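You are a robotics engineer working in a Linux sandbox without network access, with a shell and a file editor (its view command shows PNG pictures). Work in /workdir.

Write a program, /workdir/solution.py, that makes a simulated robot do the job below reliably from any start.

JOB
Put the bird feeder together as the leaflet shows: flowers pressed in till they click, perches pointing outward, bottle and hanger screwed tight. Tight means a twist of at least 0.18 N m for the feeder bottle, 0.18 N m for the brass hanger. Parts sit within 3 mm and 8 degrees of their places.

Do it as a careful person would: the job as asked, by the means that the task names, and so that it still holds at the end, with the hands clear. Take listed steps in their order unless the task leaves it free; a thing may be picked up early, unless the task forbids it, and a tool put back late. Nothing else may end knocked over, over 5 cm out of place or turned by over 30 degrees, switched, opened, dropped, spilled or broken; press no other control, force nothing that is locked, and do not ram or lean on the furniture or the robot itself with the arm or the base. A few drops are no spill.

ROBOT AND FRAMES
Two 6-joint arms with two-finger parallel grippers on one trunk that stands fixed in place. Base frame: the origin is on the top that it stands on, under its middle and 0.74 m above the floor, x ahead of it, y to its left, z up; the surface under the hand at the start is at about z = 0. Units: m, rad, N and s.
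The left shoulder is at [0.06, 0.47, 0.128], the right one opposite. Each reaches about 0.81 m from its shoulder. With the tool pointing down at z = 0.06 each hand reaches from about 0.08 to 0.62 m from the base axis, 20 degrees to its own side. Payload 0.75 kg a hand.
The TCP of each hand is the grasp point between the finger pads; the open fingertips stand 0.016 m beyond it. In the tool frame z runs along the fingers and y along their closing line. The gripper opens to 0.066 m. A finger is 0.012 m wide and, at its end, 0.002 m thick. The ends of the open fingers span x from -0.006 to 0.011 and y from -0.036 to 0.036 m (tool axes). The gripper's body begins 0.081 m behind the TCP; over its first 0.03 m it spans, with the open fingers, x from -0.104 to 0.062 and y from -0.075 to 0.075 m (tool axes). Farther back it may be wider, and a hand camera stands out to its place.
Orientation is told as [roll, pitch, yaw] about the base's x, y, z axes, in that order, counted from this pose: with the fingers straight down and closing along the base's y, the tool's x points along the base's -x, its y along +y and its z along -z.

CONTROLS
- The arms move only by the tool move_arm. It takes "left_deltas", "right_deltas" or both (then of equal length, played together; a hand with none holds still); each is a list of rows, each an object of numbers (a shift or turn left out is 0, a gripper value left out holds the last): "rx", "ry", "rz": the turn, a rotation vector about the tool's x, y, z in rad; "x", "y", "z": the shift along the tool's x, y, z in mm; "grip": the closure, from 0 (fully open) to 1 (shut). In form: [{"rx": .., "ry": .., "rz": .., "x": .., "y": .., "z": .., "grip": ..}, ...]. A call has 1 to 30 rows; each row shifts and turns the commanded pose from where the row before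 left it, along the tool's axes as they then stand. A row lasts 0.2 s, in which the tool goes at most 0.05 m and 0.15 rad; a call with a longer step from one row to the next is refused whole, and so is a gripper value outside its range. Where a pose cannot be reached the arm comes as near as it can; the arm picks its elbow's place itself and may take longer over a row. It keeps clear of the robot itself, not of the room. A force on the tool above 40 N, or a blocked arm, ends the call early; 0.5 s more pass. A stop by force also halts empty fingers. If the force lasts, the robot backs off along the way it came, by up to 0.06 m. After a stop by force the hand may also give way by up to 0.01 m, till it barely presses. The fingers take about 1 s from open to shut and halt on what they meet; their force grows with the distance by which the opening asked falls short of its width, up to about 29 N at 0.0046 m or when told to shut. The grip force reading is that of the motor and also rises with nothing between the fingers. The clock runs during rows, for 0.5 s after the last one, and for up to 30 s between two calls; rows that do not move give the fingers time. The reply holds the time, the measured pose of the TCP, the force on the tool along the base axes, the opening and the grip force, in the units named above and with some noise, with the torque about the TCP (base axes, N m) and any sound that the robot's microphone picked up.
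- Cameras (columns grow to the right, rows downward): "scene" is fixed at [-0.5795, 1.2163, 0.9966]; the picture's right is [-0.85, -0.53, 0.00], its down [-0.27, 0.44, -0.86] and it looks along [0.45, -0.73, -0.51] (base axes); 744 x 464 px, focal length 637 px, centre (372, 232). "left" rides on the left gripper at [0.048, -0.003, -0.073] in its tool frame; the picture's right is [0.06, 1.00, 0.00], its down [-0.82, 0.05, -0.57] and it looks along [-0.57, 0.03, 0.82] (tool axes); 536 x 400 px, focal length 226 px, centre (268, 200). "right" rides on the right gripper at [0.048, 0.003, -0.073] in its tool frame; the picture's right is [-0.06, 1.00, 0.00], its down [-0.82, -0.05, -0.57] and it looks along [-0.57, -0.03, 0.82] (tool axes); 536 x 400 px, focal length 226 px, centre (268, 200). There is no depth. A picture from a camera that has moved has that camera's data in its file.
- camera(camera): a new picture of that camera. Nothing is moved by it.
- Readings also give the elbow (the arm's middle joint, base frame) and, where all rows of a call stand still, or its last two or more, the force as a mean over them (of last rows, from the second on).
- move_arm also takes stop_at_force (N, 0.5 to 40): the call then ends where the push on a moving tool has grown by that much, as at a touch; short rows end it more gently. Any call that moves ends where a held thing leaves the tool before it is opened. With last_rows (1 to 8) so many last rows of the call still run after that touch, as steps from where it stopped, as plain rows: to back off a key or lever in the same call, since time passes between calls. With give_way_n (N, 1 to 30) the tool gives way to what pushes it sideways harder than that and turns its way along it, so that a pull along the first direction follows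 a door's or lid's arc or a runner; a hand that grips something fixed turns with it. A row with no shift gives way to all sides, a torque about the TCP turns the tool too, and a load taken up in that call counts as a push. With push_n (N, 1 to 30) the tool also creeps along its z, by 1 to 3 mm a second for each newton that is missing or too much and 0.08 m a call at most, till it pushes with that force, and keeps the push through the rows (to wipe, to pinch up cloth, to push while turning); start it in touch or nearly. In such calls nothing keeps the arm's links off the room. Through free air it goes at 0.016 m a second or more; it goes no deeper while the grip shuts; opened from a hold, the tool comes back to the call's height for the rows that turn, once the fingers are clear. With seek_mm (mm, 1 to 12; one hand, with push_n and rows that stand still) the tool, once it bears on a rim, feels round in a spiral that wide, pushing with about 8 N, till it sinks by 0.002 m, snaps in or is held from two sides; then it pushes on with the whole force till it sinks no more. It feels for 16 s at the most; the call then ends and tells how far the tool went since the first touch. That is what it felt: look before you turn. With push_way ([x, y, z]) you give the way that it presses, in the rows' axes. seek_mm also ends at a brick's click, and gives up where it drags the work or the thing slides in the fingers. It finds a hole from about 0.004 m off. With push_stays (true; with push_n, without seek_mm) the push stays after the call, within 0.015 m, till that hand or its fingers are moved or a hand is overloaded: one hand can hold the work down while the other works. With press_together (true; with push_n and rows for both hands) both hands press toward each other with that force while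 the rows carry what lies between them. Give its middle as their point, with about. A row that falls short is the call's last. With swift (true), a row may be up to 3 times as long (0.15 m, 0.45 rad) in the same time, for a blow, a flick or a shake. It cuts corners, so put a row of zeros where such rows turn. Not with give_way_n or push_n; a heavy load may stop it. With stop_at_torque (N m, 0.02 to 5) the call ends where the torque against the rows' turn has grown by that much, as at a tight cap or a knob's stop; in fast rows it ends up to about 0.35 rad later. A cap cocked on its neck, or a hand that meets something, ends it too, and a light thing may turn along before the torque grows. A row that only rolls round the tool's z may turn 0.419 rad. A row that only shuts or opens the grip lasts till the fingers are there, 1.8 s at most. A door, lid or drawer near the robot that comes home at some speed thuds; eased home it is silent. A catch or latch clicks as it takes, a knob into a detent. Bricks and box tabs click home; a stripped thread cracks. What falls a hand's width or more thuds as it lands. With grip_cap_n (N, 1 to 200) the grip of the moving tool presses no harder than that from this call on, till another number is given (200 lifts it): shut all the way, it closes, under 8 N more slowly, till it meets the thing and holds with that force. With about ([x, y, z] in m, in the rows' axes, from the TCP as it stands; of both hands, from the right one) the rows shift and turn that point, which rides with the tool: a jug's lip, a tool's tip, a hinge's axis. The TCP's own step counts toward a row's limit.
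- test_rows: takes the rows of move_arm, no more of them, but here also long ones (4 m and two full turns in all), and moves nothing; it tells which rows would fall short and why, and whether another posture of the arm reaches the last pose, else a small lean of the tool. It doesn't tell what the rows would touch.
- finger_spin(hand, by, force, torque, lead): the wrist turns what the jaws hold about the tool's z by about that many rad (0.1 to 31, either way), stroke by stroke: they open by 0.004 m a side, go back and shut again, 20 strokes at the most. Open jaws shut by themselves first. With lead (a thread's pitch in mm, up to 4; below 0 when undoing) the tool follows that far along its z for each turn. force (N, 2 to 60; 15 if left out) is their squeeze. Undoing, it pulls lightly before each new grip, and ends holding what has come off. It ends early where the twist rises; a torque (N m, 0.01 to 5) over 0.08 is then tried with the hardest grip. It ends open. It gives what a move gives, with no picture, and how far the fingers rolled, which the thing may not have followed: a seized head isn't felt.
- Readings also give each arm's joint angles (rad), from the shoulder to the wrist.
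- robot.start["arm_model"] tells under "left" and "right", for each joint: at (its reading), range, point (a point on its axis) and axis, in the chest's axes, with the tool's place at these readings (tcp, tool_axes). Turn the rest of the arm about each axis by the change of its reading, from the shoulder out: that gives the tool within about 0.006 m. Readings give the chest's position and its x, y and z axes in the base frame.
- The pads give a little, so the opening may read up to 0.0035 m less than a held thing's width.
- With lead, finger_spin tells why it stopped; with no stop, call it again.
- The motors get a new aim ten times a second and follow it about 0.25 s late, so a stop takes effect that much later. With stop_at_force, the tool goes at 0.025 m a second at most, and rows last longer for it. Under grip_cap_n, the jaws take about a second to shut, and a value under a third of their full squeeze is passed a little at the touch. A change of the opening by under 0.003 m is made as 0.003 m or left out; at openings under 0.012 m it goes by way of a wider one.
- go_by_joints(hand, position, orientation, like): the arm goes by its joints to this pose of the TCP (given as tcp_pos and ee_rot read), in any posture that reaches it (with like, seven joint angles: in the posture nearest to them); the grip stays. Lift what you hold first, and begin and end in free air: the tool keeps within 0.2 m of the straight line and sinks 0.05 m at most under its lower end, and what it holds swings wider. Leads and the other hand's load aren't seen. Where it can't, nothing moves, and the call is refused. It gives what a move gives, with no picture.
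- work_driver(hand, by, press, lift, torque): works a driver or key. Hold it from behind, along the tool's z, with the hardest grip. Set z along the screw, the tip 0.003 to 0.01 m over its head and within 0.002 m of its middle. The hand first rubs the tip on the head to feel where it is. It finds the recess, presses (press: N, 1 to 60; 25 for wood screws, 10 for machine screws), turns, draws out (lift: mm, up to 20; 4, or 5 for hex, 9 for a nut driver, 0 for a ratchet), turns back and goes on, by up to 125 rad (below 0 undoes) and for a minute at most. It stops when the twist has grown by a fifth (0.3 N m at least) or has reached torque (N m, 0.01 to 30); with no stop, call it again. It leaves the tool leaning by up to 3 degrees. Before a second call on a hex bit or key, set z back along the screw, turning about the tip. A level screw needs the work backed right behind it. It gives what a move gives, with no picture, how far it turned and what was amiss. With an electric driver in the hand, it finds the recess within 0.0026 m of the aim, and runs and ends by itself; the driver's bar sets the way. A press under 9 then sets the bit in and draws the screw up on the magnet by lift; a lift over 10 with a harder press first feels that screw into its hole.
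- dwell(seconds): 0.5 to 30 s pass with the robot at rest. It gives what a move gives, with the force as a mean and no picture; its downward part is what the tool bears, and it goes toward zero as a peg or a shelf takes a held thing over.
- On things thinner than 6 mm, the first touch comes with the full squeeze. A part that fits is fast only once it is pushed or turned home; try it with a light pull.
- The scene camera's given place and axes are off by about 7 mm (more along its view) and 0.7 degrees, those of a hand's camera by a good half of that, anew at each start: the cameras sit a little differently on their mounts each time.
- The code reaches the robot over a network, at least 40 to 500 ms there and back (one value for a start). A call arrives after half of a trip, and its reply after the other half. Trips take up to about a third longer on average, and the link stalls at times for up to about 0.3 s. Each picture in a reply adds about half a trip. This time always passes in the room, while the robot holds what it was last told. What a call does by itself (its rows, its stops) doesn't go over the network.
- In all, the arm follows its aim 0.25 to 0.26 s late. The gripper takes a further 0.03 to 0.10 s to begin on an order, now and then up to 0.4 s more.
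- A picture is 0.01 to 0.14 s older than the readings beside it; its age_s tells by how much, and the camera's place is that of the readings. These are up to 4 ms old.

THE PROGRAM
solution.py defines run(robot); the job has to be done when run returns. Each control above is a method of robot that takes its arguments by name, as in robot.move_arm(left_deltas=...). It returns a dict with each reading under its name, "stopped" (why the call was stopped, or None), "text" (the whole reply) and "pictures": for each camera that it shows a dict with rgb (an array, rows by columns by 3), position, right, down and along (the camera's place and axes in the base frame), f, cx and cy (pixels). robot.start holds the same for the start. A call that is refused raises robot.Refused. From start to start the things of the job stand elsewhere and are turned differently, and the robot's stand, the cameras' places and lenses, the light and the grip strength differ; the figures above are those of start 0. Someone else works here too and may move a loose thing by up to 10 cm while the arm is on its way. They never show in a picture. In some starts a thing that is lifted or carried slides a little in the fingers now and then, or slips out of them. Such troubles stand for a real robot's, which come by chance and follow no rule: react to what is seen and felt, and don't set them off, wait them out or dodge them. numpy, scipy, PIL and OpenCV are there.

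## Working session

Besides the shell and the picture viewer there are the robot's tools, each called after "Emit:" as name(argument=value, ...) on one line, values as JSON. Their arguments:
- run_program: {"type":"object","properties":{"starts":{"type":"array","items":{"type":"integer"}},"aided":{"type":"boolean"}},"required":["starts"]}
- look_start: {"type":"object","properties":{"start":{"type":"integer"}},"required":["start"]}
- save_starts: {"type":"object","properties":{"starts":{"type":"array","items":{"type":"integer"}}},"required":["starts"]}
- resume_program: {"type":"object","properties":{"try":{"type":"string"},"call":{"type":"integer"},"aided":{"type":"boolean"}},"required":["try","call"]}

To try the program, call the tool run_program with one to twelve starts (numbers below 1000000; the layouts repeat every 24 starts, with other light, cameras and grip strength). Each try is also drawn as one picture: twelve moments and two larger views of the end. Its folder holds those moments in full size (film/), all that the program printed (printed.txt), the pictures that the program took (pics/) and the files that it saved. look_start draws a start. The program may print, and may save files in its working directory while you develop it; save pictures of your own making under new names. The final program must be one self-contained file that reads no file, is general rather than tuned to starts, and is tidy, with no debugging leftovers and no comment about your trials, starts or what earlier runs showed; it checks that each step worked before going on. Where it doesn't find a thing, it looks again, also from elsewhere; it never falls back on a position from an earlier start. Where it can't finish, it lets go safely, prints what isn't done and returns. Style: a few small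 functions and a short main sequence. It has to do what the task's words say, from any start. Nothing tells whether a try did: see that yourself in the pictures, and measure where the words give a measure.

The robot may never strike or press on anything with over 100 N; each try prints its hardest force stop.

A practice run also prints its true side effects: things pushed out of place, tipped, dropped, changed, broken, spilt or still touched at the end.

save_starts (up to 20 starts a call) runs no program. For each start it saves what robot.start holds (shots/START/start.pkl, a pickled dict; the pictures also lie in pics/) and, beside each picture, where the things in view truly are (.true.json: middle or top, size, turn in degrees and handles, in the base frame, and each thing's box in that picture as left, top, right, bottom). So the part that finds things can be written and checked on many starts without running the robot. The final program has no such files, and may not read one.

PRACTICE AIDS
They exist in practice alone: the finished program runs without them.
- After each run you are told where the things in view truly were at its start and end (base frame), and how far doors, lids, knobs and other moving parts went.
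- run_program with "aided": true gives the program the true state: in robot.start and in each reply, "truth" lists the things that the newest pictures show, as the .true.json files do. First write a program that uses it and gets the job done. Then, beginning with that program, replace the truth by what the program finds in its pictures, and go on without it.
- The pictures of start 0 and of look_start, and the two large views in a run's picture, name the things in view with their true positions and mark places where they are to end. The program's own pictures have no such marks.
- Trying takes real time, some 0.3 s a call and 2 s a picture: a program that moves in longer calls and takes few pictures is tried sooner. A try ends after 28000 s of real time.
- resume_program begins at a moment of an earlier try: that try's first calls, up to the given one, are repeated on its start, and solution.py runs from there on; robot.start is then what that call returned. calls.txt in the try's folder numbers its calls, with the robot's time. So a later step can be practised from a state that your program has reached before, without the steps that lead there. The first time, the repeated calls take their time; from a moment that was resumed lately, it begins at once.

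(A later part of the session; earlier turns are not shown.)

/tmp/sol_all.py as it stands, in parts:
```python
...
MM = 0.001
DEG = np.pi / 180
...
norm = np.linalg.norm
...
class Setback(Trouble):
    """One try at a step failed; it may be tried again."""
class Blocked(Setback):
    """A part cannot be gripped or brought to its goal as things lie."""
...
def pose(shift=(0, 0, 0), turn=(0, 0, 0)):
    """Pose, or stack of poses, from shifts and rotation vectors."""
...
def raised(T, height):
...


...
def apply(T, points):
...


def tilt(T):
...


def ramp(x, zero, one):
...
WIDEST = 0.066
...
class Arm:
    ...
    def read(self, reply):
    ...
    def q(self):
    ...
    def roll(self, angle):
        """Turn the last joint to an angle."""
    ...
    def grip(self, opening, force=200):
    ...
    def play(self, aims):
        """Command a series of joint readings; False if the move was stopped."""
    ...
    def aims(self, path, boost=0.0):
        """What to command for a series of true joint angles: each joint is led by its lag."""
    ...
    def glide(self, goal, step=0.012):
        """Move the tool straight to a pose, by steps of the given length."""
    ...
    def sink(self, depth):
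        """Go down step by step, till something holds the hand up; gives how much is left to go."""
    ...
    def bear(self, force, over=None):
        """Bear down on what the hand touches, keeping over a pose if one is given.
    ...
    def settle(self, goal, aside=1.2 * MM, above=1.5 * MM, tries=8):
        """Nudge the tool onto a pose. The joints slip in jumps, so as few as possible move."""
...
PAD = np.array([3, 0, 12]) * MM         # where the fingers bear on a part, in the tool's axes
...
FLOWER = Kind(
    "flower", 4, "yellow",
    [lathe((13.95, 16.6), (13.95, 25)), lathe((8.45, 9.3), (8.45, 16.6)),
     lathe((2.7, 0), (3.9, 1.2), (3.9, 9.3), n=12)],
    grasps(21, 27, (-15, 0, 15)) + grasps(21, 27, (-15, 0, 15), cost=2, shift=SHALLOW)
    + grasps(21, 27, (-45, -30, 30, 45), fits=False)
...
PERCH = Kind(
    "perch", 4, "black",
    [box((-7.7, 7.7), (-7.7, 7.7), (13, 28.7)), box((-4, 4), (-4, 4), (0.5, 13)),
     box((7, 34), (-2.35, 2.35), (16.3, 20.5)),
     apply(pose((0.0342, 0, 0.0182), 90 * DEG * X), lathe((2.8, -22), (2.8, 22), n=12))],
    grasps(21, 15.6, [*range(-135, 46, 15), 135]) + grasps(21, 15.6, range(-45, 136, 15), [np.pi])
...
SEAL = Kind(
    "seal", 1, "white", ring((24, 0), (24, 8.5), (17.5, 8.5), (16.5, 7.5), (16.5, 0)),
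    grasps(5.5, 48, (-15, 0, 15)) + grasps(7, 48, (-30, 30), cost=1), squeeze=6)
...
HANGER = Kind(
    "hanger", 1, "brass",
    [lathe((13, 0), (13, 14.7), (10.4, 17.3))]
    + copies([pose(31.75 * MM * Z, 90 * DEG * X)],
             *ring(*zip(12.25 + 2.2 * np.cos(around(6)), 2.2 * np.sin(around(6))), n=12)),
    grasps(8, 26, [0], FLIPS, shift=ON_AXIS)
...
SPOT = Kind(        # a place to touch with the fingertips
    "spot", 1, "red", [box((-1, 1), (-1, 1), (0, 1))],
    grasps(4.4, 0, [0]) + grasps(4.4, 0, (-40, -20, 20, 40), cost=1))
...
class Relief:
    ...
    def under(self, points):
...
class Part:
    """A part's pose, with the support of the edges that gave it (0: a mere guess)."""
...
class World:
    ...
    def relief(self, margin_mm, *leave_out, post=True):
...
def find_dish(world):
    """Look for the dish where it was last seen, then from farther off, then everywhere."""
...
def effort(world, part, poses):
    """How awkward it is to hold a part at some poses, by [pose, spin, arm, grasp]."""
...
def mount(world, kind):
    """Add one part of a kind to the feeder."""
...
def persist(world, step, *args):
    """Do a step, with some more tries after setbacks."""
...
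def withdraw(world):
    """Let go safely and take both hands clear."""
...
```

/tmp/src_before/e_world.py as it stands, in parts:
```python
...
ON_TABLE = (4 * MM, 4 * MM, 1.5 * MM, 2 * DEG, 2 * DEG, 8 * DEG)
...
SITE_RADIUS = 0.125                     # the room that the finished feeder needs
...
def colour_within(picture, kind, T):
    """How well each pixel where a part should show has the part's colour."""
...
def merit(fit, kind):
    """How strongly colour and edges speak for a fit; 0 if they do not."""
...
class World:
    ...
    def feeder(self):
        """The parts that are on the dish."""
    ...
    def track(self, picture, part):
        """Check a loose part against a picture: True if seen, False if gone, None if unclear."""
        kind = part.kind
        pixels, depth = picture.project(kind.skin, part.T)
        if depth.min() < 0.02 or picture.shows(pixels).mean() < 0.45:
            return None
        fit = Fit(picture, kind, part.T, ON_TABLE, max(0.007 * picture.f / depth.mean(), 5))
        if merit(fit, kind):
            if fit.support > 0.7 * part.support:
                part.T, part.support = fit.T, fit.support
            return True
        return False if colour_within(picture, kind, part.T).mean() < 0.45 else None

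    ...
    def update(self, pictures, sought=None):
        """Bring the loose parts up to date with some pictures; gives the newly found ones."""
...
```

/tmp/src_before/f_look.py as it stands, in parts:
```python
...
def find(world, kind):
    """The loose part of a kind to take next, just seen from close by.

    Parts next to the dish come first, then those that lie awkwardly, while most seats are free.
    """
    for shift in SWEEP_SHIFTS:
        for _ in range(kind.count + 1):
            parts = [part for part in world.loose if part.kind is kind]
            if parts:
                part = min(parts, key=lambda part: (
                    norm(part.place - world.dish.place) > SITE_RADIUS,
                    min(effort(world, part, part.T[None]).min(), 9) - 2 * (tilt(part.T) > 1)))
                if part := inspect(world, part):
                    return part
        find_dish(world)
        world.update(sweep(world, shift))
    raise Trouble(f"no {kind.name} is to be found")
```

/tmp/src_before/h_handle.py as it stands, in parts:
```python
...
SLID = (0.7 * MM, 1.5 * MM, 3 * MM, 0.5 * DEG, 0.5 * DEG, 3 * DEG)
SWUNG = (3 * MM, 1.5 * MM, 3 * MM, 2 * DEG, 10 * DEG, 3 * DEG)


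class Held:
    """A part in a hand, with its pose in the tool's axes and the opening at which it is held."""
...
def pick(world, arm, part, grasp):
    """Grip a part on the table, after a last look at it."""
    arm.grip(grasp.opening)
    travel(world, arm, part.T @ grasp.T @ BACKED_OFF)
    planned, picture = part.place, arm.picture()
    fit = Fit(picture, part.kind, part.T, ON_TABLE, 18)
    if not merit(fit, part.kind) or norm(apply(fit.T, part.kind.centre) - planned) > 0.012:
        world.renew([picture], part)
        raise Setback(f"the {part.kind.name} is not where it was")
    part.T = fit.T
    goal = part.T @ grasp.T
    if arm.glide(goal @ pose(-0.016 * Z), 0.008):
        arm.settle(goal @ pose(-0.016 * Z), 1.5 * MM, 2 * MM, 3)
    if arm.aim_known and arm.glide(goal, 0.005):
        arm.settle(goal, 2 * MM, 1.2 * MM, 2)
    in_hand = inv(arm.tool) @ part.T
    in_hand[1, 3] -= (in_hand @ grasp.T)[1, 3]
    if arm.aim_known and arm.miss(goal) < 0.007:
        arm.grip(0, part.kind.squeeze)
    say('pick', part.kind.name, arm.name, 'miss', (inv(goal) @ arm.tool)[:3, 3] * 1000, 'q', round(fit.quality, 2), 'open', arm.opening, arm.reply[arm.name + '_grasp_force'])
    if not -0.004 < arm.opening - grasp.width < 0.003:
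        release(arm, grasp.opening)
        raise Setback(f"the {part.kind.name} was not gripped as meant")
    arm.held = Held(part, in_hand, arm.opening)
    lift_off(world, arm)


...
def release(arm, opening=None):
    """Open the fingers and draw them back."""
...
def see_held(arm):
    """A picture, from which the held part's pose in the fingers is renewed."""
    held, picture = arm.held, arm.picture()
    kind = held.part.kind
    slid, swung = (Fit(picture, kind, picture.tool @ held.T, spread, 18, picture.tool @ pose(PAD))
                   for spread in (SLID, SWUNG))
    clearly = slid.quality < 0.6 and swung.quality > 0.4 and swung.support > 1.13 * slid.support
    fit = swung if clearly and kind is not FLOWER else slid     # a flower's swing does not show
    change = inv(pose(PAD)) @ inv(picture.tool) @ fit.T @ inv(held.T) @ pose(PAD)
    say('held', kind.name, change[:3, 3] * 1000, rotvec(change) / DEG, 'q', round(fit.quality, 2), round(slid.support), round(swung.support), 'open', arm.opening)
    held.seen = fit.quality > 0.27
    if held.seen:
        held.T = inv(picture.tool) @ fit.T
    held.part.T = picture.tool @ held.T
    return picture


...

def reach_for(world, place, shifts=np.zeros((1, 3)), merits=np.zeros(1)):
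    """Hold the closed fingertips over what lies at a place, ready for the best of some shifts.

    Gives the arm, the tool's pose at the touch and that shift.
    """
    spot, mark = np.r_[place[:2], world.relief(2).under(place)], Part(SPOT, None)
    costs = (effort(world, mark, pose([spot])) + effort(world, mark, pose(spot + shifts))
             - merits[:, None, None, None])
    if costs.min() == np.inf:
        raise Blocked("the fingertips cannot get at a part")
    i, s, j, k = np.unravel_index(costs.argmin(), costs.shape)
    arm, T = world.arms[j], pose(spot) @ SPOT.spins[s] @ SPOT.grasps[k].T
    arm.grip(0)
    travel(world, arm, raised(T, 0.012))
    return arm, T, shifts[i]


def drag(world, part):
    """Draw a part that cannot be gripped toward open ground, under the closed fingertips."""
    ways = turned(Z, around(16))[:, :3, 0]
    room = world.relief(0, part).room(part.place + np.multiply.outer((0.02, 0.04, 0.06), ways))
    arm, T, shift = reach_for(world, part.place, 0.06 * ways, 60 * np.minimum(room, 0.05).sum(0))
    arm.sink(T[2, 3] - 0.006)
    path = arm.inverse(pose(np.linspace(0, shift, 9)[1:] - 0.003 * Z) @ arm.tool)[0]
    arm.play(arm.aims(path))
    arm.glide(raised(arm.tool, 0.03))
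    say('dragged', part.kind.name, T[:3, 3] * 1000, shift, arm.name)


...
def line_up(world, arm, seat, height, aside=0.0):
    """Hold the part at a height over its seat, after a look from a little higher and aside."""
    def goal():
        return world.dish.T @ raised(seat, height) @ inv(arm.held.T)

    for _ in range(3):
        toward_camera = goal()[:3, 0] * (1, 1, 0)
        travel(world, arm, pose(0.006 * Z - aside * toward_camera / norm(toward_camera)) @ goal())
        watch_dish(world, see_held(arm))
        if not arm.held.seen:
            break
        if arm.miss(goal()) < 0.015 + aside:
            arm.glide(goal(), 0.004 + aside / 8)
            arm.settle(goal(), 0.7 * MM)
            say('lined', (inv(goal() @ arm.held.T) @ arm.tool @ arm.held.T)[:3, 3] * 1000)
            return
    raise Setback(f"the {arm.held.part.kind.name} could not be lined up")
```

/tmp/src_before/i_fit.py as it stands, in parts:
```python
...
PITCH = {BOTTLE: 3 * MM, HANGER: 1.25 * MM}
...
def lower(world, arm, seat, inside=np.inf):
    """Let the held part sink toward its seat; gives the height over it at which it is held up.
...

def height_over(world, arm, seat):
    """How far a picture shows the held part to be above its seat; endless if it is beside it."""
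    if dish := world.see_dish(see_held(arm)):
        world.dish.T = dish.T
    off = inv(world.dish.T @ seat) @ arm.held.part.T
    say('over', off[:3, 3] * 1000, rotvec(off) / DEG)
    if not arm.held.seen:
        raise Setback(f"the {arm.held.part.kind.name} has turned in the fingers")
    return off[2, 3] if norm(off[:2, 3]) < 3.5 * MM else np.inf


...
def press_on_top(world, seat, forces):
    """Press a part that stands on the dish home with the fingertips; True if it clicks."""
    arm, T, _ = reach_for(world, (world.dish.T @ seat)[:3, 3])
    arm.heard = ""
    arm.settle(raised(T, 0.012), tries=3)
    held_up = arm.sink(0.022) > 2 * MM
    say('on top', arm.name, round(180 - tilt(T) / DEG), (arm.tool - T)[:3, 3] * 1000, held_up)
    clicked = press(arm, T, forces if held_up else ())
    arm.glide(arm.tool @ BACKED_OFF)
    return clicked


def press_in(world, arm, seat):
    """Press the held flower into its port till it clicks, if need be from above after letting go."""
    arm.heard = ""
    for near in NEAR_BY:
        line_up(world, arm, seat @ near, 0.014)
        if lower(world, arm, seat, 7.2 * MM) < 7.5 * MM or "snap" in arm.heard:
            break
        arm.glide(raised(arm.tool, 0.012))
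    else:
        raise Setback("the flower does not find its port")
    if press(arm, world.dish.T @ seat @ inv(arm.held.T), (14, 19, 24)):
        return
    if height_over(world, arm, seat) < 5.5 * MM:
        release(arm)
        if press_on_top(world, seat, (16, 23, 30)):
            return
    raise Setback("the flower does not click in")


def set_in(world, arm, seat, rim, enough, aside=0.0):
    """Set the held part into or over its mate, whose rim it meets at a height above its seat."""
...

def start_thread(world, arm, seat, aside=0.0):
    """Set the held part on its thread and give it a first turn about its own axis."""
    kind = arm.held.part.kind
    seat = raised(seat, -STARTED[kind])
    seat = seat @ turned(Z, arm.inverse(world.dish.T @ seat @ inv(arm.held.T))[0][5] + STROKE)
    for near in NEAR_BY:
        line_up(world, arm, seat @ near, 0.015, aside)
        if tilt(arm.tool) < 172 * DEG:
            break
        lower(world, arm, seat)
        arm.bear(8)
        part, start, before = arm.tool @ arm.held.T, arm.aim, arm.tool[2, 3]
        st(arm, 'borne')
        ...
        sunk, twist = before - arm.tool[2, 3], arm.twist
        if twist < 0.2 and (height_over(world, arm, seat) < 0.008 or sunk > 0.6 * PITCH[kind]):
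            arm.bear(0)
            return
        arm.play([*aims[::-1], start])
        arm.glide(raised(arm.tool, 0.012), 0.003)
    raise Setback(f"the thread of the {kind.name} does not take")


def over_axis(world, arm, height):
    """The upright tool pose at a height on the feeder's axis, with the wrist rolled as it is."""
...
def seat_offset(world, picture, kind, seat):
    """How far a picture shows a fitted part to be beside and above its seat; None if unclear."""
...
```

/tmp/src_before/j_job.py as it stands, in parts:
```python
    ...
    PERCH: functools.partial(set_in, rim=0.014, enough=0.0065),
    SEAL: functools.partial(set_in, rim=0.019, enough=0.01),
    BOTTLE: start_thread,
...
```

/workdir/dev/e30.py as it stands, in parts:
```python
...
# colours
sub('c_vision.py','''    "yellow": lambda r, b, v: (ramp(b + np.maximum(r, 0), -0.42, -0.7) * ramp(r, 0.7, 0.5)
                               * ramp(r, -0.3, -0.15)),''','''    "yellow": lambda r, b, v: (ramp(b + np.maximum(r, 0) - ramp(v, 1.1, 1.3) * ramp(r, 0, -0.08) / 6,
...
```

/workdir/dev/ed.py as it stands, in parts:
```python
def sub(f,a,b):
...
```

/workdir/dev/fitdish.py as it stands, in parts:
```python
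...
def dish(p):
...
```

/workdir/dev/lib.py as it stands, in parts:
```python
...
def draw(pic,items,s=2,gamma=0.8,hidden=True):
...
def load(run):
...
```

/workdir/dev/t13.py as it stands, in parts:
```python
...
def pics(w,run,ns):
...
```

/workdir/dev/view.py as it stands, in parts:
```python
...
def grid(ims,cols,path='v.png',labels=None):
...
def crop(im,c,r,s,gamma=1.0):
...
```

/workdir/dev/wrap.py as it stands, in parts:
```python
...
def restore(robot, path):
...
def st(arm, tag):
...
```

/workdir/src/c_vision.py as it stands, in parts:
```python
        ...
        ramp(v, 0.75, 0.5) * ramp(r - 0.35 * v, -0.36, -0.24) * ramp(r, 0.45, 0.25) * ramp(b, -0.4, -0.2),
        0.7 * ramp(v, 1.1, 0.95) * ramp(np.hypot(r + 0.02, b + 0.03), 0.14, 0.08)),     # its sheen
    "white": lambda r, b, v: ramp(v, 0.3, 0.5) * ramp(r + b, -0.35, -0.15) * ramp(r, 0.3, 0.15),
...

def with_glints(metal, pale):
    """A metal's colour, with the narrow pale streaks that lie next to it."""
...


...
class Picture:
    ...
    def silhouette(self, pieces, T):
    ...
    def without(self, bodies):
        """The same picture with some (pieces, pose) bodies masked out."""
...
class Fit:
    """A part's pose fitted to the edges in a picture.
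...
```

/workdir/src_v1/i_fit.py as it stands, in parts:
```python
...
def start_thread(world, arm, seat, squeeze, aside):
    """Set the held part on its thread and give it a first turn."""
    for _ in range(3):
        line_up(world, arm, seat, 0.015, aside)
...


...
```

```bash
cd /workdir/dev; cat > e31.py <<'EOF'
from ed import sub
# --- in-hand pose: wider search
sub('h_handle.py','''SWUNG = (3 * MM, 1.5 * MM, 3 * MM, 2 * DEG, 10 * DEG, 3 * DEG)
''','''SWUNG = (3 * MM, 1.5 * MM, 3 * MM, 2 * DEG, 10 * DEG, 3 * DEG)
WRENCHED = np.array([pose(PAD - slide * MM * Z, np.radians([0, swing, roll])) @ pose(-PAD)
                     for slide in (0, 7) for swing in (-30, 0, 30) for roll in (-25, 0, 25)])
''')
sub('h_handle.py','''    held, picture = arm.held, arm.picture()
    kind = held.part.kind
    slid, swung = (Fit(picture, kind, picture.tool @ held.T, spread, 18, picture.tool @ pose(PAD))
                   for spread in (SLID, SWUNG))
    clearly = slid.quality < 0.6 and swung.quality > 0.4 and swung.support > 1.13 * slid.support
    fit = swung if clearly and kind is not FLOWER else slid     # a flower's swing does not show
''','''    def fitted(T, spread):
        return Fit(picture, kind, picture.tool @ T, spread, 18, picture.tool @ pose(PAD))

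    held, picture = arm.held, arm.picture()
    kind = held.part.kind
    fit = slid = swung = fitted(held.T, SLID)
    if slid.quality < 0.6 and kind is not FLOWER:       # a flower's swing does not show
        guesses = WRENCHED @ held.T if slid.quality < 0.3 else [held.T]
        swung = max((fitted(T, SWUNG) for T in guesses), key=lambda fit: fit.support)
        if swung.quality > 0.4 and swung.support > 1.13 * slid.support:
            fit = swung
''')
# --- last look before the grip
sub('h_handle.py','''    fit = Fit(picture, part.kind, part.T, ON_TABLE, 18)
    if not merit(fit, part.kind) or''','''    alike = [other.body for other in world.feeder() if other.kind is part.kind]
    fit = Fit(picture.without(alike), part.kind, part.T, ON_TABLE, 18)
    if not merit(fit, part.kind) or''')
# --- height over the seat
sub('i_fit.py','''def height_over(world, arm, seat):
    """How far a picture shows the held part to be above its seat; endless if it is beside it."""''','''def height_over(world, arm, seat, leeway=3.5 * MM):
    """How far a picture shows the held part to be above its seat; endless if it is not over it."""''')
sub('i_fit.py','''    if not arm.held.seen:
        raise Setback(f"the {arm.held.part.kind.name} has turned in the fingers")
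    return off[2, 3] if norm(off[:2, 3]) < 3.5 * MM else np.inf''','''    return off[2, 3] if arm.held.seen and norm(off[:2, 3]) < leeway else np.inf''')
sub('i_fit.py','''        if lower(world, arm, seat, 7.2 * MM) < 7.5 * MM or "snap" in arm.heard:
            break''','''        height = lower(world, arm, seat, 7.2 * MM)
        if height < 7.5 * MM or "snap" in arm.heard:
            break''')
sub('i_fit.py','''    if height_over(world, arm, seat) < 5.5 * MM:''','''    if min(height_over(world, arm, seat, 6 * MM), height) < 5.5 * MM:''')
sub('i_fit.py','''def start_thread(world''','''def slip_on(world, arm, seat):
    """Slip the held seal over the neck. If it sticks there, push it down with both fingertips."""
    set_in(world, arm, seat, 0.019, 0.014)
    release(arm)
    for turn in (0, np.pi / 2, np.pi / 2):
        offset = seat_offset(world, arm.picture(), SEAL, seat)
        if offset is not None and offset[2] < 2.5 * MM:
            return
        arm.grip(0.038)
        arm.roll(arm.aim[5] - np.copysign(turn, arm.aim[5]))
        down = over_axis(world, arm, 0.05)
        arm.glide(raised(down, 0.028))
        arm.settle(raised(down, 0.028), tries=3)
        arm.sink(0.028)
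        st(arm, 'on seal')
        arm.bear(14, down)
        st(arm, 'on seal')
        arm.bear(0)
        arm.glide(raised(down, 0.035))
        arm.grip(WIDEST)


def start_thread(world''')
sub('i_fit.py','''        if twist < 0.2 and (height_over(world, arm, seat) < 0.008 or sunk > 0.6 * PITCH[kind]):
            arm.bear(0)
            return
        arm.play([*aims[::-1], start])
        arm.glide(raised(arm.tool, 0.012), 0.003)
''','''        taken = height_over(world, arm, seat) < 0.008 or sunk > 0.6 * PITCH[kind]
        upright = arm.held.seen and tilt(arm.held.part.T) < 12 * DEG
        if taken and upright and twist < 0.2:
            arm.bear(0)
            return
        arm.play([*aims[::-1], start])
        arm.glide(raised(arm.tool, 0.012), 0.003)
        if not upright:
            break
''')
sub('j_job.py','''    SEAL: functools.partial(set_in, rim=0.019, enough=0.01),''','''    SEAL: slip_on,''')
# --- parts next to the dish
sub('f_look.py','''                    norm(part.place - world.dish.place) > SITE_RADIUS,''','''                    norm(part.place - world.dish.place) > SITE_RADIUS + 0.04,''')
sub('e_world.py','''        return False if colour_within(picture, kind, part.T).mean() < 0.45 else None''','''        least = 0.45 if depth.mean() < 0.3 else 0.2     # small things fade with distance
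        return False if colour_within(picture, kind, part.T).mean() < least else None''')
EOF
python e31.py; cat > t40.py <<'EOF'
from t13 import *
_,(w,)=ck('029_start114/ck_perch3.pkl')
P=pics(w,'029_start114',[401,404,409]); w.update(P[:2]); part=[q for q in w.loose if q.kind is PERCH][0]; p=P[2]
alike=[o.body for o in w.feeder() if o.kind is PERCH]; ims=[]
for pic in (p,p.without(alike)):
    for reach in (18,24):
        f=Fit(pic,PERCH,part.T,ON_TABLE,reach); print(f.quality,f.support,merit(f,PERCH),(f.T-part.T)[:3,3]*1000)
    ims+=[draw(pic,[(PERCH,part.T)],1.5),draw(pic,[(PERCH,f.T)],1.5)]
grid(ims,2,'/workdir/v.png')
EOF
python t40.py
```

```text
Traceback (most recent call last):
  File "/workdir/dev/t40.py", line 3, in <module>
    P=pics(w,'029_start114',[401,404,409]); w.update(P[:2]); part=[q for q in w.loose if q.kind is PERCH][0]; p=P[2]
  File "/workdir/dev/t13.py", line 16, in pics
    a=w.arms[L[n-1][1]['camera']=='right']; out.append(Picture(a,L[n-1][2]['pictures'][a.name]))
             ~~~~~~~~~^^^^^^^^^^
KeyError: 'camera'
```

```bash
cd /workdir/dev; sed -i 's/\[401,404,409\]/[404,404,409]/' t40.py; python t40.py
```

```text
0.5446078276673536 83.86960546077245 0 [-1.182 -2.23  -0.823]
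0.5662180595873518 87.19758117645219 0 [-1.164 -2.248 -0.809]
0.5515676150816969 80.52887180192775 0 [-1.244 -2.169 -0.882]
0.5651640297849393 82.51394834860113 0 [-1.248 -2.167 -0.877]
```

View /workdir/v.png

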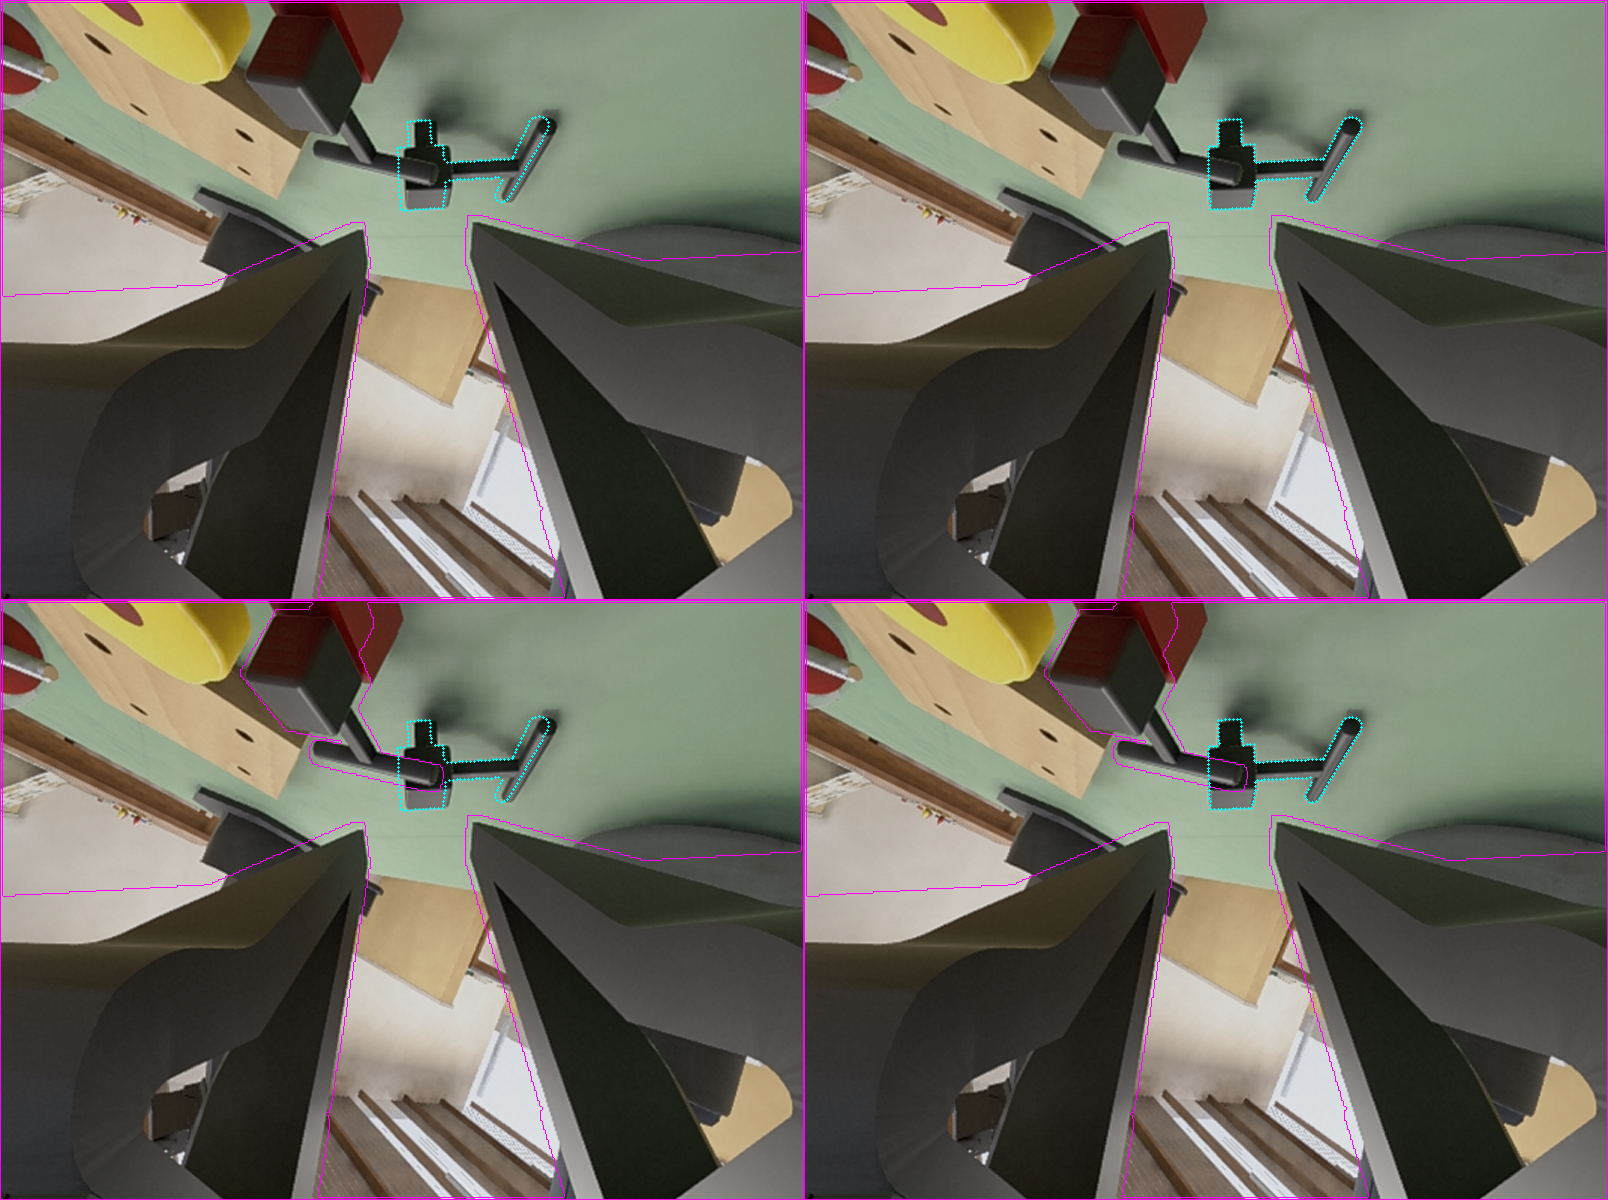

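```bash
cd /workdir/dev; cat >> t40.py <<'EOF'
print(p.arm.balance)
m=(p.silhouette(PERCH.pieces,f.T)>p.hidden)&(p.colour('black')<.3)
rgb=np.float32(p.rgb[m])*p.arm.balance+6; r,g,b=rgb.T
print(colour_within(p,PERCH,f.T).mean(),m.sum(),'r',np.percentile(np.log(r/g),[10,50,90]),'b',np.percentile(np.log(b/g),[10,50,90]),'v',np.percentile(rgb.max(1)/168,[10,50,90]), 'raw',np.median(p.rgb[m],0))
grid([crop(p.rgb,(310,110),70,4,.6),crop(np.uint8(np.dstack([p.colour('black')*255]*3)),(310,110),70,4,1)],2,'/workdir/v.png')
EOF
python t40.py; cat /tmp/before_?.txt
```

```text
0.5446078276673536 83.86960546077245 0 [-1.182 -2.23  -0.823]
0.5662180595873518 87.19758117645219 0 [-1.164 -2.248 -0.809]
0.5515676150816969 80.52887180192775 0 [-1.244 -2.169 -0.882]
0.5651640297849393 82.51394834860113 0 [-1.248 -2.167 -0.877]
[1.111 1.209 1.135]
0.49710864 1119 r [-0.32  -0.217 -0.141] b [-0.447 -0.315 -0.173] v [0.122 0.165 0.806] raw [14. 18. 12.]
027_start100 cpu 23 12 b3.0 m1.8 s2.7 f3.8<<e5,t0/0>> f3.2 f2.6 f1.4<<e16,t180/0>> h1.4 p0.9 p0.9<<e6,t26/26>> p0.8 p0.4
```

View /workdir/v.png

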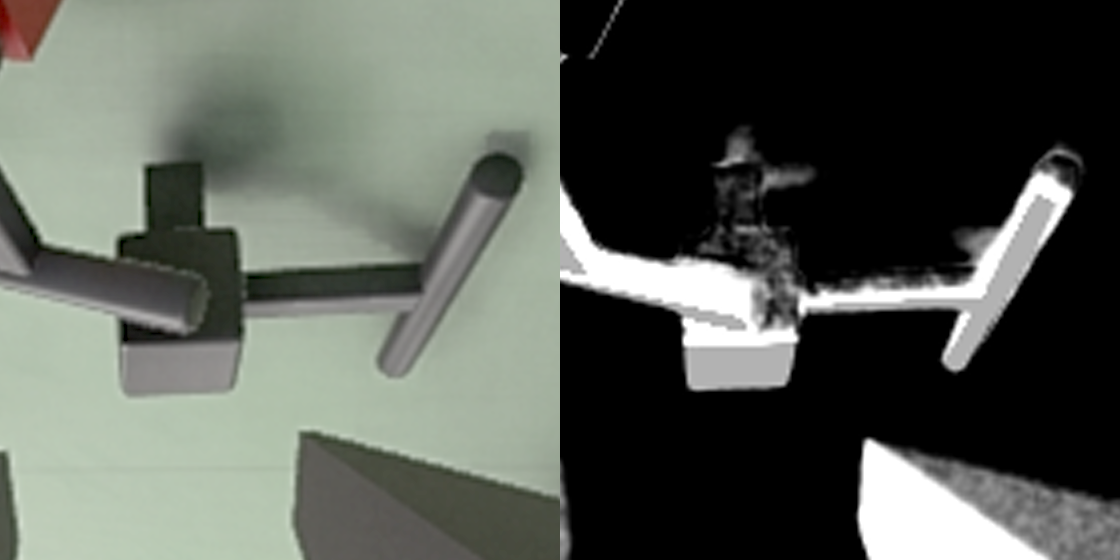

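```bash
cd /workdir/dev; cat > e32.py <<'EOF'
from ed import sub
sub('c_vision.py','''        0.7 * ramp(v, 1.1, 0.95) * ramp(np.hypot(r + 0.02, b + 0.03), 0.14, 0.08)),     # its sheen''','''        0.7 * sheen(r, b, v)),''')
sub('c_vision.py','''def with_glints(metal, pale):''','''def sheen(r, b, v):
    """Glossy black shows grey where it mirrors the light, and dark green where it mirrors the table."""
    grey = ramp(v, 1.1, 0.95) * ramp(np.hypot(r + 0.02, b + 0.03), 0.14, 0.08)
    return np.maximum(grey, ramp(v, 0.26, 0.18) * ramp(r, 0.3, 0.1))


def with_glints(metal, pale):''')
sub('h_handle.py','''    alike = [other.body for other in world.feeder() if other.kind is part.kind]
    fit = Fit(picture.without(alike), part.kind, part.T, ON_TABLE, 18)
    if not merit(fit, part.kind) or norm''','''    fit = Fit(picture, part.kind, part.T, ON_TABLE, 18)
    seen = fit.quality > 0.5 or merit(fit, part.kind)
    if not seen or norm''')
# drag: other places to touch
sub('h_handle.py','''def reach_for(world, place, shifts=np.zeros((1, 3)), merits=np.zeros(1)):
    """Hold the closed fingertips over what lies at a place, ready for the best of some shifts.

    Gives the arm, the tool's pose at the touch and that shift.
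    """
    spot, mark = np.r_[place[:2], world.relief(2).under(place)], Part(SPOT, None)
    costs = (effort(world, mark, pose([spot])) + effort(world, mark, pose(spot + shifts))
             - merits[:, None, None, None])
    if costs.min() == np.inf:
        raise Blocked("the fingertips cannot get at a part")
''','''def reach_for(world, places, shifts=np.zeros((1, 3)), merits=np.zeros(1)):
    """Hold the closed fingertips over the first of some places that they can get at.

    Gives the arm, the tool's pose at the touch and the best of some shifts to make from there.
    """
    for place in places:
        spot, mark = np.r_[place[:2], world.relief(2).under(place)], Part(SPOT, None)
        costs = (effort(world, mark, pose([spot])) + effort(world, mark, pose(spot + shifts))
                 - merits[:, None, None, None])
        if costs.min() < np.inf:
            break
    else:
        raise Blocked("the fingertips cannot get at a part")
''')
sub('h_handle.py','''    arm, T, shift = reach_for(world, part.place, 0.06 * ways, 60 * np.minimum(room, 0.05).sum(0))''','''    places = [part.place] + [apply(part.T, piece.mean(0)) for piece in part.kind.pieces[:4]]
    arm, T, shift = reach_for(world, places, 0.06 * ways, 60 * np.minimum(room, 0.05).sum(0))''')
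sub('i_fit.py','''reach_for(world, (world.dish.T @ seat)[:3, 3])''','''reach_for(world, [(world.dish.T @ seat)[:3, 3]])''')
EOF
python e32.py; cp ../src/*.py /tmp/src_after/; sed -i 's/p.without(alike))/)/' t40.py; python t40.py | head -3; cat > t41.py <<'EOF'
# see_held on the troubled pictures
from t13 import *
import time
for run,c,kind,n0,ns in (('029_start109','hanger0',HANGER,703,[716]),('029_start108','hanger0',HANGER,674,[684]),('029_start113','seal0',SEAL,504,[523]),('029_start113','seal0',SEAL,417,[434])):
    _,(w,)=ck(f'{run}/ck_{c}.pkl'); base,F=pickle.load(open(f'/workdir/runs/{run}/fits.pkl','rb'))
    P=pics(w,run,[n0]+ns); f=[f for f in F if f[0]==n0 and f[1]==kind.name][0]
    arm=P[0].arm; part=Part(kind,np.eye(4)); arm.held=Held(part,arm.mount@f[2].astype(float),.025)
    for p in P[1:]:
        arm.picture=lambda: p; t=time.process_time(); see_held(arm); print(run,arm.held.seen,'tilt',tilt(part.T)/DEG,part.T[:3,3]*1000,'cpu',time.process_time()-t)
EOF
python t41.py; cat /tmp/before_?.txt
```

```text
0.7514201149257737 115.71869769856914 525.6821200219109 [-1.224 -2.142 -0.752]
0.7497037982329557 115.45438492787518 524.7813107075293 [-1.22  -2.144 -0.754]
[1.111 1.209 1.135]
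held hanger [-6.795  1.191 -0.052] [ 0.337 -5.381 24.144] q 0.54 25 63 open 0.0232
029_start109 True tilt 6.347837349267611 [256.393 -44.988 181.126] cpu 0.309332991
held hanger [ 6.334 -1.212 -2.428] [  2.991 -20.91  -24.936] q 0.58 13 74 open 0.0232
029_start108 True tilt 26.488356383336615 [267.117  14.972 188.429] cpu 0.3039060979999997
held seal [  0.249  -1.024 -11.152] [  2.97  -17.678 -24.547] q 0.68 56 146 open 0.0462
029_start113 True tilt 17.02481431542955 [248.374  22.981  36.664] cpu 0.4536516980000007
held seal [  1.147  -0.615 -11.706] [ -6.187  19.086 -23.922] q 0.7 22 139 open 0.0462
029_start113 True tilt 20.290878597887243 [248.372  22.048  36.233] cpu 0.45002235499999976
029_start108 cpu 18 12 b8.5<<e499,t90/90>> m2.0 s2.4 f3.9 f3.7 f1.6 f1.1 h1.4 p1.0 p0.6 p0.5 p0.4
027_start100 cpu 23 12 b3.0 m1.8 s2.7 f3.8<<e5,t0/0>> f3.2 f2.6 f1.4<<e16,t180/0>> h1.4 p0.9 p0.9<<e6,t26/26>> p0.8 p0.4
```

```bash
cd /workdir/dev; cat > e33.py <<'EOF'
from ed import sub
sub('i_fit.py','''    for turn in (0, np.pi / 2, np.pi / 2):''','''    for _ in range(3):''')
sub('i_fit.py','''        arm.roll(arm.aim[5] - np.copysign(turn, arm.aim[5]))''','''        arm.roll(arm.aim[5] - np.copysign(np.pi / 2, arm.aim[5]))''')
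EOF
python e33.py; cat > pseal.py <<'EOF'
RESUME = open('/workdir/dev/resume.txt').read().strip()
def probe(robot):
    world, = restore(robot, RESUME)
    for arm in world.arms: arm.robot = robot
    persist(world, mount, SEAL)
    find_dish(world)
    withdraw(world)
EOF
echo 029_start113/ck_seal0.pkl > resume.txt; cd ..; ./mk.sh dev/pseal.py
```

```text
(no output)
```

Emit:
resume_program(try="029_start113", call=403, aided=true)

```text
start 113: the program ran to its end; ended at 904 s after 64 calls; force stops 0; side effects: none; picture: runs/030_start113/film.png
truly, at the start (base frame, m): feeder dish middle [0.354, 0.014, 0.022], turned -163.0 degrees; black perch middle [0.491, -0.233, 0.008], turned 168.0 degrees; black perch middle [0.367, -0.406, 0.008], turned 172.0 degrees; black perch middle [0.194, 0.077, 0.008], turned 107.0 degrees; black perch middle [0.109, -0.135, 0.008], turned 95.0 degrees; white seal middle [0.418, 0.357, 0.005], turned -96.0 degrees; green ant moat middle [0.191, 0.432, 0.011], turned -16.0 degrees; yellow flower middle [0.393, 0.158, 0.013], turned 12.0 degrees; yellow flower middle [0.504, -0.063, 0.013], turned -9.0 degrees; yellow flower middle [0.222, 0.362, 0.013], turned 110.0 degrees; yellow flower middle [0.498, 0.242, 0.013], turned -55.0 degrees; feeder bottle middle [0.531, 0.365, 0.029], turned -71.0 degrees; brass hanger middle [0.099, -0.038, 0.009], turned -83.0 degrees; perch holder middle [0.33, -0.235, 0.009], turned -90.0 degrees; flower holder middle [0.28, 0.21, 0.008], turned -90.0 degrees
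truly, at the end (base frame, m): feeder dish middle [0.248, 0.023, 0.022], turned 28.0 degrees; black perch middle [0.291, -0.061, 0.026], turned -63.0 degrees; black perch middle [0.204, 0.106, 0.026], turned 118.0 degrees; black perch middle [0.332, 0.067, 0.025], turned 29.0 degrees; black perch middle [0.164, -0.021, 0.025], turned -153.0 degrees; white seal middle [0.247, 0.022, 0.029], turned 30.0 degrees; green ant moat middle [0.191, 0.432, 0.011], turned -16.0 degrees; yellow flower middle [0.292, 0.046, 0.039], turned 143.0 degrees; yellow flower middle [0.204, -0.001, 0.039], turned -96.0 degrees; yellow flower middle [0.225, 0.067, 0.039], turned 81.0 degrees; yellow flower middle [0.271, -0.022, 0.039], turned 0.0 degrees; feeder bottle middle [0.531, 0.365, 0.029], turned -71.0 degrees; brass hanger middle [0.099, -0.038, 0.009], turned -83.0 degrees; perch holder middle [0.33, -0.235, 0.009], turned -90.0 degrees; flower holder middle [0.28, 0.21, 0.008], turned -90.0 degrees
calls 64 pics 8 t 903.9 cpu 3 MB 152
```

```bash
cd /workdir; cat runs/030_start113/out.txt | cut -c1-180; cd dev; python tr.py 030_start113 417 466 seal | grep camera
```

```text
#405 plan seal [418.15 356.35   7.63] 0 left tilts 0 0 0 [248.62  22.38  24.91]
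#413 pick seal left miss [ 0.8  -0.31 -1.34] q 0.77 open 0.0471 7.1
#413 close 0 0
#417 held seal [-0.11 -0.95 -0.37] [ 0.04 -0.05 -0.07] q 0.82 170 170 open 0.0471
#417 dish [ 0.34  0.71 -0.18] [0.21 0.22 0.13] 0.7 300
#418 lined [-0.04  0.14 -0.27]
#432 lower [ 2.24 -0.82 -0.67] [-0.1, -1.7, 9.4] 0
#434 held seal [  1.23  -0.31 -12.96] [-2.15 19.85  1.71] q 0.71 23 140 open 0.0462
#434 over [-0.55 -0.09 11.34] [ 2.1  19.66 -1.21]
#437 in place seal [ 0.71 -0.23  7.03] [ 0.3   0.49 -0.86] 0.25 53 colour 0.62 dish 0.69
#456 on seal [248.98  21.46  49.24] q5 -0.91 F [0.3, 0.2, 6.6] twist -0.043 open 0.0381 0.0 brace [0.6, 0.2, 1.1]
#457 on seal [249.    21.46  49.05] q5 -0.909 F [0.8, -3.2, 19.2] twist 0.068 open 0.0381 0.2 brace [1.2, 0.0, -0.1]
#461 in place seal [ 0.66 -0.68  0.63] [ 0.6   0.12 -0.88] 0.47 97 colour 0.65 dish 0.68
#462 in place seal [ 0.61 -0.75  0.69] [ 1.06  0.27 -1.26] 0.5 102 colour 0.66 dish 0.68
417 camera left [('seal', [250.0, 23.0, 61.0], {'yaw': 35.0, 'tilt': 1, 'foot_top_z': [0.056, 0.066]})]
434 camera left [('seal', [247.0, 21.0, 39.0], {'yaw': 28.0, 'tilt': 20, 'foot_top_z': [0.023, 0.055]})]
437 camera left [('seal', [247.0, 21.0, 39.0], {'yaw': 28.0, 'tilt': 20, 'foot_top_z': [0.024, 0.055]})]
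461 camera left [('seal', [247.0, 22.0, 29.0], {'yaw': 30.0, 'tilt': 0, 'foot_top_z': [0.024, 0.033]})]
462 camera left [('seal', [247.0, 22.0, 29.0], {'yaw': 30.0, 'tilt': 0, 'foot_top_z': [0.024, 0.033]})]
465 camera left [('seal', [247.0, 22.0, 29.0], {'yaw': 30.0, 'tilt': 0, 'foot_top_z': [0.024, 0.033]})]
```

```bash
cd /tmp; for s in a b; do paste -d'\n' before_$s.txt after_$s.txt; done | cut -c1-200; pgrep -f t39
```

```text
029_start108 cpu 18 12 b8.5<<e499,t90/90>> m2.0 s2.4 f3.9 f3.7 f1.6 f1.1 h1.4 p1.0 p0.6 p0.5 p0.4
029_start108 cpu 18 12 b8.5<<e499,t90/90>> m2.0 s2.4 f4.0 f3.9 f1.8 f1.3 h1.4 p1.0 p0.6 p0.5 p0.4
029_start109 cpu 17 12 b3.7<<e6,t90/90>> m3.4 s1.6 f4.4<<e6,t0/0>> f2.6<<e5,t180/180>> f1.7 f0.3<<e8,t180/0>> h1.6 p2.1 p1.3 p0.5 p0.5<<e8,t26/26>>
029_start109 cpu 19 12 b3.7<<e6,t90/90>> m3.4 s1.6 f4.6<<e6,t0/0>> f2.8 f2.3 f0.7 h1.6 p2.2 p1.4 p0.5 p0.5<<e8,t26/26>>
029_start110 cpu 18 12 b3.6 m2.5 s6.5 f4.6 f2.9 f2.4 f1.3<<e6,t57/0>> h2.6 p2.8 p1.0 p0.5 p0.3
029_start110 cpu 21 12 b3.6 m2.5 s6.5 f4.7 f3.0 f2.5 f1.3<<e6,t57/0>> h2.6 p2.9 p1.0 p0.5 p0.3
029_start111 cpu 21 12 b4.0<<e5,t90/90>> m7.2 s3.3 f4.0 f3.7 f2.4 f1.3 h1.7<<e6,t108/108>> p2.6 p1.1 p0.5 p0.5
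029_start111 cpu 21 12 b4.0<<e5,t90/90>> m7.2 s3.3 f4.2 f3.8 f2.5 f1.5 h1.7<<e6,t108/108>> p2.6 p1.1 p0.5 p0.5
029_start112 cpu 18 12 b5.5 m2.5 s2.4 f4.1 f4.0 f2.6 f2.2<<e9,t57/0>> h1.0<<e6,t109/108>> p0.5 p0.5 p0.4 p0.4<<e8,t26/26>>
029_start112 cpu 16 12 b5.5 m2.5 s2.4 f4.1 f4.0 f2.6 f2.2<<e9,t57/0>> h1.0<<e6,t109/108>> p0.5 p0.5 p0.4 p0.4<<e8,t26/26>>
029_start113 cpu 21 12 b3.9 m1.4 s1.9 f5.2 f4.5 f2.0 f1.1<<e6,t180/0>> h3.3 p2.6 p1.6 p0.4 p0.2
029_start113 cpu 19 12 b3.9 m1.4 s1.9 f5.2 f4.5 f2.0 f1.1<<e6,t180/0>> h3.3 p2.7 p1.7 p0.5 p0.2
029_start114 cpu 17 12 b4.3 m1.8 s1.9 f5.5 f2.7 f2.1 f0.4<<e10,t180/0>> h?1.3 p1.5 p1.0 p0.5 p-0.0
029_start114 cpu 16 12 b4.3 m1.8 s1.9 f6.1 f2.9 f2.5 f0.5<<e10,t180/0>> h?1.3 p1.6 p1.2 p0.5 p0.2
029_start115 cpu 19 12 b3.6 m1.3 s7.8<<e6,t3/0>> f4.2 f3.6<<e6,t0/0>> f2.4 f1.2 h1.7 p2.0<<e5,t26/26>> p1.4 p1.2<<e7,t26/26>> p0.6<<e6,t26/26>>
029_start115 cpu 18 12 b3.6 m1.3 s7.8<<e6,t3/0>> f4.3 f3.6<<e6,t0/0>> f2.4 f1.3 h1.7 p2.1<<e5,t26/26>> p1.5 p1.2<<e7,t26/26>> p0.7<<e6,t26/26>>
029_start116 cpu 18 12 b4.9 m2.2 s2.7 f4.1 f3.4 f3.1 f1.6 h1.7 p0.9 p0.9 p0.4 p0.4
029_start116 cpu 16 12 b4.9 m2.2 s2.7 f4.3 f3.4 f3.3 f1.8 h1.7 p0.9 p0.7<<e4,t166/0>> p0.5 p0.4
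029_start117 cpu 18 12 b2.0 m3.2 s4.7 f2.2 f1.7 f0.8 f0.0<<e2,t180/0>> h1.2 p0.7 p0.6 p0.5 p0.4
029_start117 cpu 15 12 b2.0 m3.2 s4.7 f3.7 f2.2 f1.8 f0.2<<e2,t180/0>> h1.2 p0.9 p0.7 p0.6 p0.5
029_start118 cpu 18 12 b3.7<<e6,t90/90>> m2.1<<e6,t0/0>> s4.7 f4.5 f2.8<<e6,t1/0>> f2.6 f2.5<<e5,t0/0>> h1.6 p1.7 p1.2 p0.6 p0.6
029_start118 cpu 17 12 b3.7<<e6,t90/90>> m2.1<<e6,t0/0>> s4.7 f4.7 f2.9<<e6,t1/0>> f2.8 f2.7<<e5,t0/0>> h1.6 p1.7 p1.2 p0.6 p0.6
029_start119 cpu 20 11 b4.5<<e7,t90/90>> m1.9 s2.3<<e8,t1/0>> f4.9<<e6,t0/0>> f3.0<<e7,t0/0>> f2.2<<e8,t90/0>> f2.1 h3.6 p2.0 p0.7 p0.6
029_start119 cpu 17 12 b4.5<<e7,t90/90>> m1.9 s2.3<<e8,t1/0>> f5.0<<e6,t0/0>> f3.4 f3.1<<e7,t0/0>> f2.5<<e8,t90/0>> h3.6 p2.2 p0.7 p0.6 p0.0
027_start100 cpu 23 12 b3.0 m1.8 s2.7 f3.8<<e5,t0/0>> f3.2 f2.6 f1.4<<e16,t180/0>> h1.4 p0.9 p0.9<<e6,t26/26>> p0.8 p0.4
027_start100 cpu 21 12 b3.0 m1.8 s2.7 f4.0<<e5,t0/0>> f3.2 f2.7 f1.4<<e16,t180/0>> h1.4 p1.0<<e7,t26/26>> p1.0 p0.8 p0.4
027_start101 cpu 17 12 b8.3<<e380,t90/90>> m2.5 s5.1<<e6,t1/0>> f4.6 f4.2<<e7,t0/0>> f2.1 f0.3<<e4,t57/0>> h0.9<<e13,t108/108>> p1.4<<e8,t26/26>> p1.1<<e9,t91/90>> p0.6<<e11,t26/26>> p0.6<<e171,t90/26
027_start101 cpu 20 12 b8.3<<e380,t90/90>> m2.5 s5.1<<e6,t1/0>> f4.7 f4.2<<e7,t0/0>> f2.1 f0.3<<e4,t57/0>> h0.9<<e13,t108/108>> p1.5<<e8,t26/26>> p1.1<<e9,t91/90>> p0.6<<e11,t26/26>> p0.6<<e171,t90/26
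027_start102 cpu 18 12 b4.4 m1.8 s2.3 f4.0 f2.7 f2.2 f1.1<<e4,t57/0>> h3.3 p1.7<<e6,t26/26>> p1.6<<e6,t26/26>> p0.6 p0.2<<e8,t26/26>>
027_start102 cpu 21 12 b4.4 m1.8 s2.3 f4.1 f2.9 f2.3 f1.1<<e4,t57/0>> h3.3 p1.8<<e6,t26/26>> p1.7<<e6,t26/26>> p0.6 p0.3<<e8,t26/26>>
027_start103 cpu 15 12 b6.4 m2.9 s2.1 f1.6 f1.6 f1.1<<e6,t0/0>> f1.0 h2.9 p0.9 p0.7 p0.6 p0.5<<e245,t26/26>>
027_start103 cpu 16 12 b6.4 m2.9 s2.1 f1.9 f1.7 f1.2<<e5,t0/0>> f1.1 h2.9 p1.8 p0.9 p0.7 p0.5<<e245,t26/26>>
027_start104 cpu 19 12 b2.0 m3.1 s4.2 f3.0 f3.0 f2.2 f1.8 h2.3 p1.8 p1.6 p1.1 p0.1
027_start104 cpu 21 12 b2.0 m3.1 s4.2 f3.0 f3.0 f2.3 f1.8 h2.3 p1.8 p1.6 p1.1 p0.1
027_start105 cpu 25 12 b1.4<<e6,t90/90>> m3.9 s3.1<<e6,t1/0>> f5.6<<e6,t0/0>> f5.5<<e5,t0/0>> f4.2<<e6,t1/0>> f3.0<<e6,t0/0>> h1.2 p2.4 p0.8<<e6,t26/26>> p0.4<<e7,t25/26>> p0.2<<e5,t26/26>>
027_start105 cpu 23 12 b1.4<<e6,t90/90>> m3.9 s3.1<<e6,t1/0>> f5.6<<e6,t0/0>> f5.5<<e5,t0/0>> f4.2<<e6,t1/0>> f3.0<<e6,t0/0>> h1.2 p2.5 p0.9<<e6,t26/26>> p0.5<<e7,t26/26>> p0.2<<e5,t26/26>>
027_start106 cpu 18 12 b4.0<<e5,t90/90>> m2.0 s4.6<<e5,t2/0>> f2.2 f1.3 f0.9 f0.8 h2.4 p1.5 p0.8 p0.6 p0.0
027_start106 cpu 18 12 b4.0<<e5,t90/90>> m2.0 s4.6<<e5,t2/0>> f2.7 f1.9 f1.1 f0.6<<e7,t180/0>> h2.4 p1.5 p0.8 p0.6 p0.1
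027_start107 cpu 24 12 b8.9 m2.2<<e5,t1/0>> s1.6 f2.4 f1.9 f1.8 f1.7 h1.1 p1.9 p0.6 p0.5 p0.5
027_start107 cpu 18 12 b8.9 m2.2<<e5,t1/0>> s1.6 f2.4 f1.9<<e5,t0/0>> f1.8 f1.7 h1.1 p2.0 p0.6 p0.5 p0.5
027_start96 cpu 22 11 b3.7 m7.3 s3.5 f5.5 f4.0 f3.8 f1.3<<e6,t57/0>> h3.3 p1.7 p0.6<<e6,t27/26>> p0.6
027_start96 cpu 23 11 b3.7 m7.3 s3.5 f5.5 f4.1 f3.8 f3.2<<e4,t180/0>> h3.3 p1.8 p0.6<<e6,t27/26>> p0.6
027_start97 cpu 18 12 b5.2<<e10,t91/90>> m2.2<<e6,t0/0>> s2.4<<e10,t1/0>> f5.5<<e6,t0/0>> f4.5 f4.3 f4.2 h1.8<<e8,t108/108>> p0.8<<e9,t26/26>> p0.6<<e8,t26/26>> p0.4<<e11,t26/26>> p0.2<<e8,t26/26>>
027_start97 cpu 17 12 b5.2<<e10,t91/90>> m2.2<<e6,t0/0>> s2.4<<e10,t1/0>> f5.5<<e6,t0/0>> f4.5 f4.3 f4.2 h1.8<<e8,t108/108>> p0.8<<e9,t26/26>> p0.7<<e8,t26/26>> p0.5<<e11,t26/26>> p0.3<<e8,t26/26>>
027_start98 cpu 17 12 b6.4 m3.7 s2.9 f3.4 f3.2 f2.5 f1.3 h1.3 p2.3 p1.1 p0.8 p0.4
027_start98 cpu 17 12 b6.4 m3.7 s2.9 f3.5 f3.2 f2.5 f1.3 h1.3 p2.3 p1.1 p0.8 p0.4
027_start99 cpu 17 12 b2.4 m2.3 s1.7 f3.8 f1.6<<e1,t90/0>> f1.5 f0.9<<e6,t57/0>> h4.2 p1.1 p1.0 p0.8 p0.0
027_start99 cpu 15 12 b2.4 m2.3 s1.7 f3.8 f1.6<<e1,t90/0>> f1.5 f0.9<<e5,t57/0>> h4.2 p1.1 p1.1 p0.8 p0.1
```

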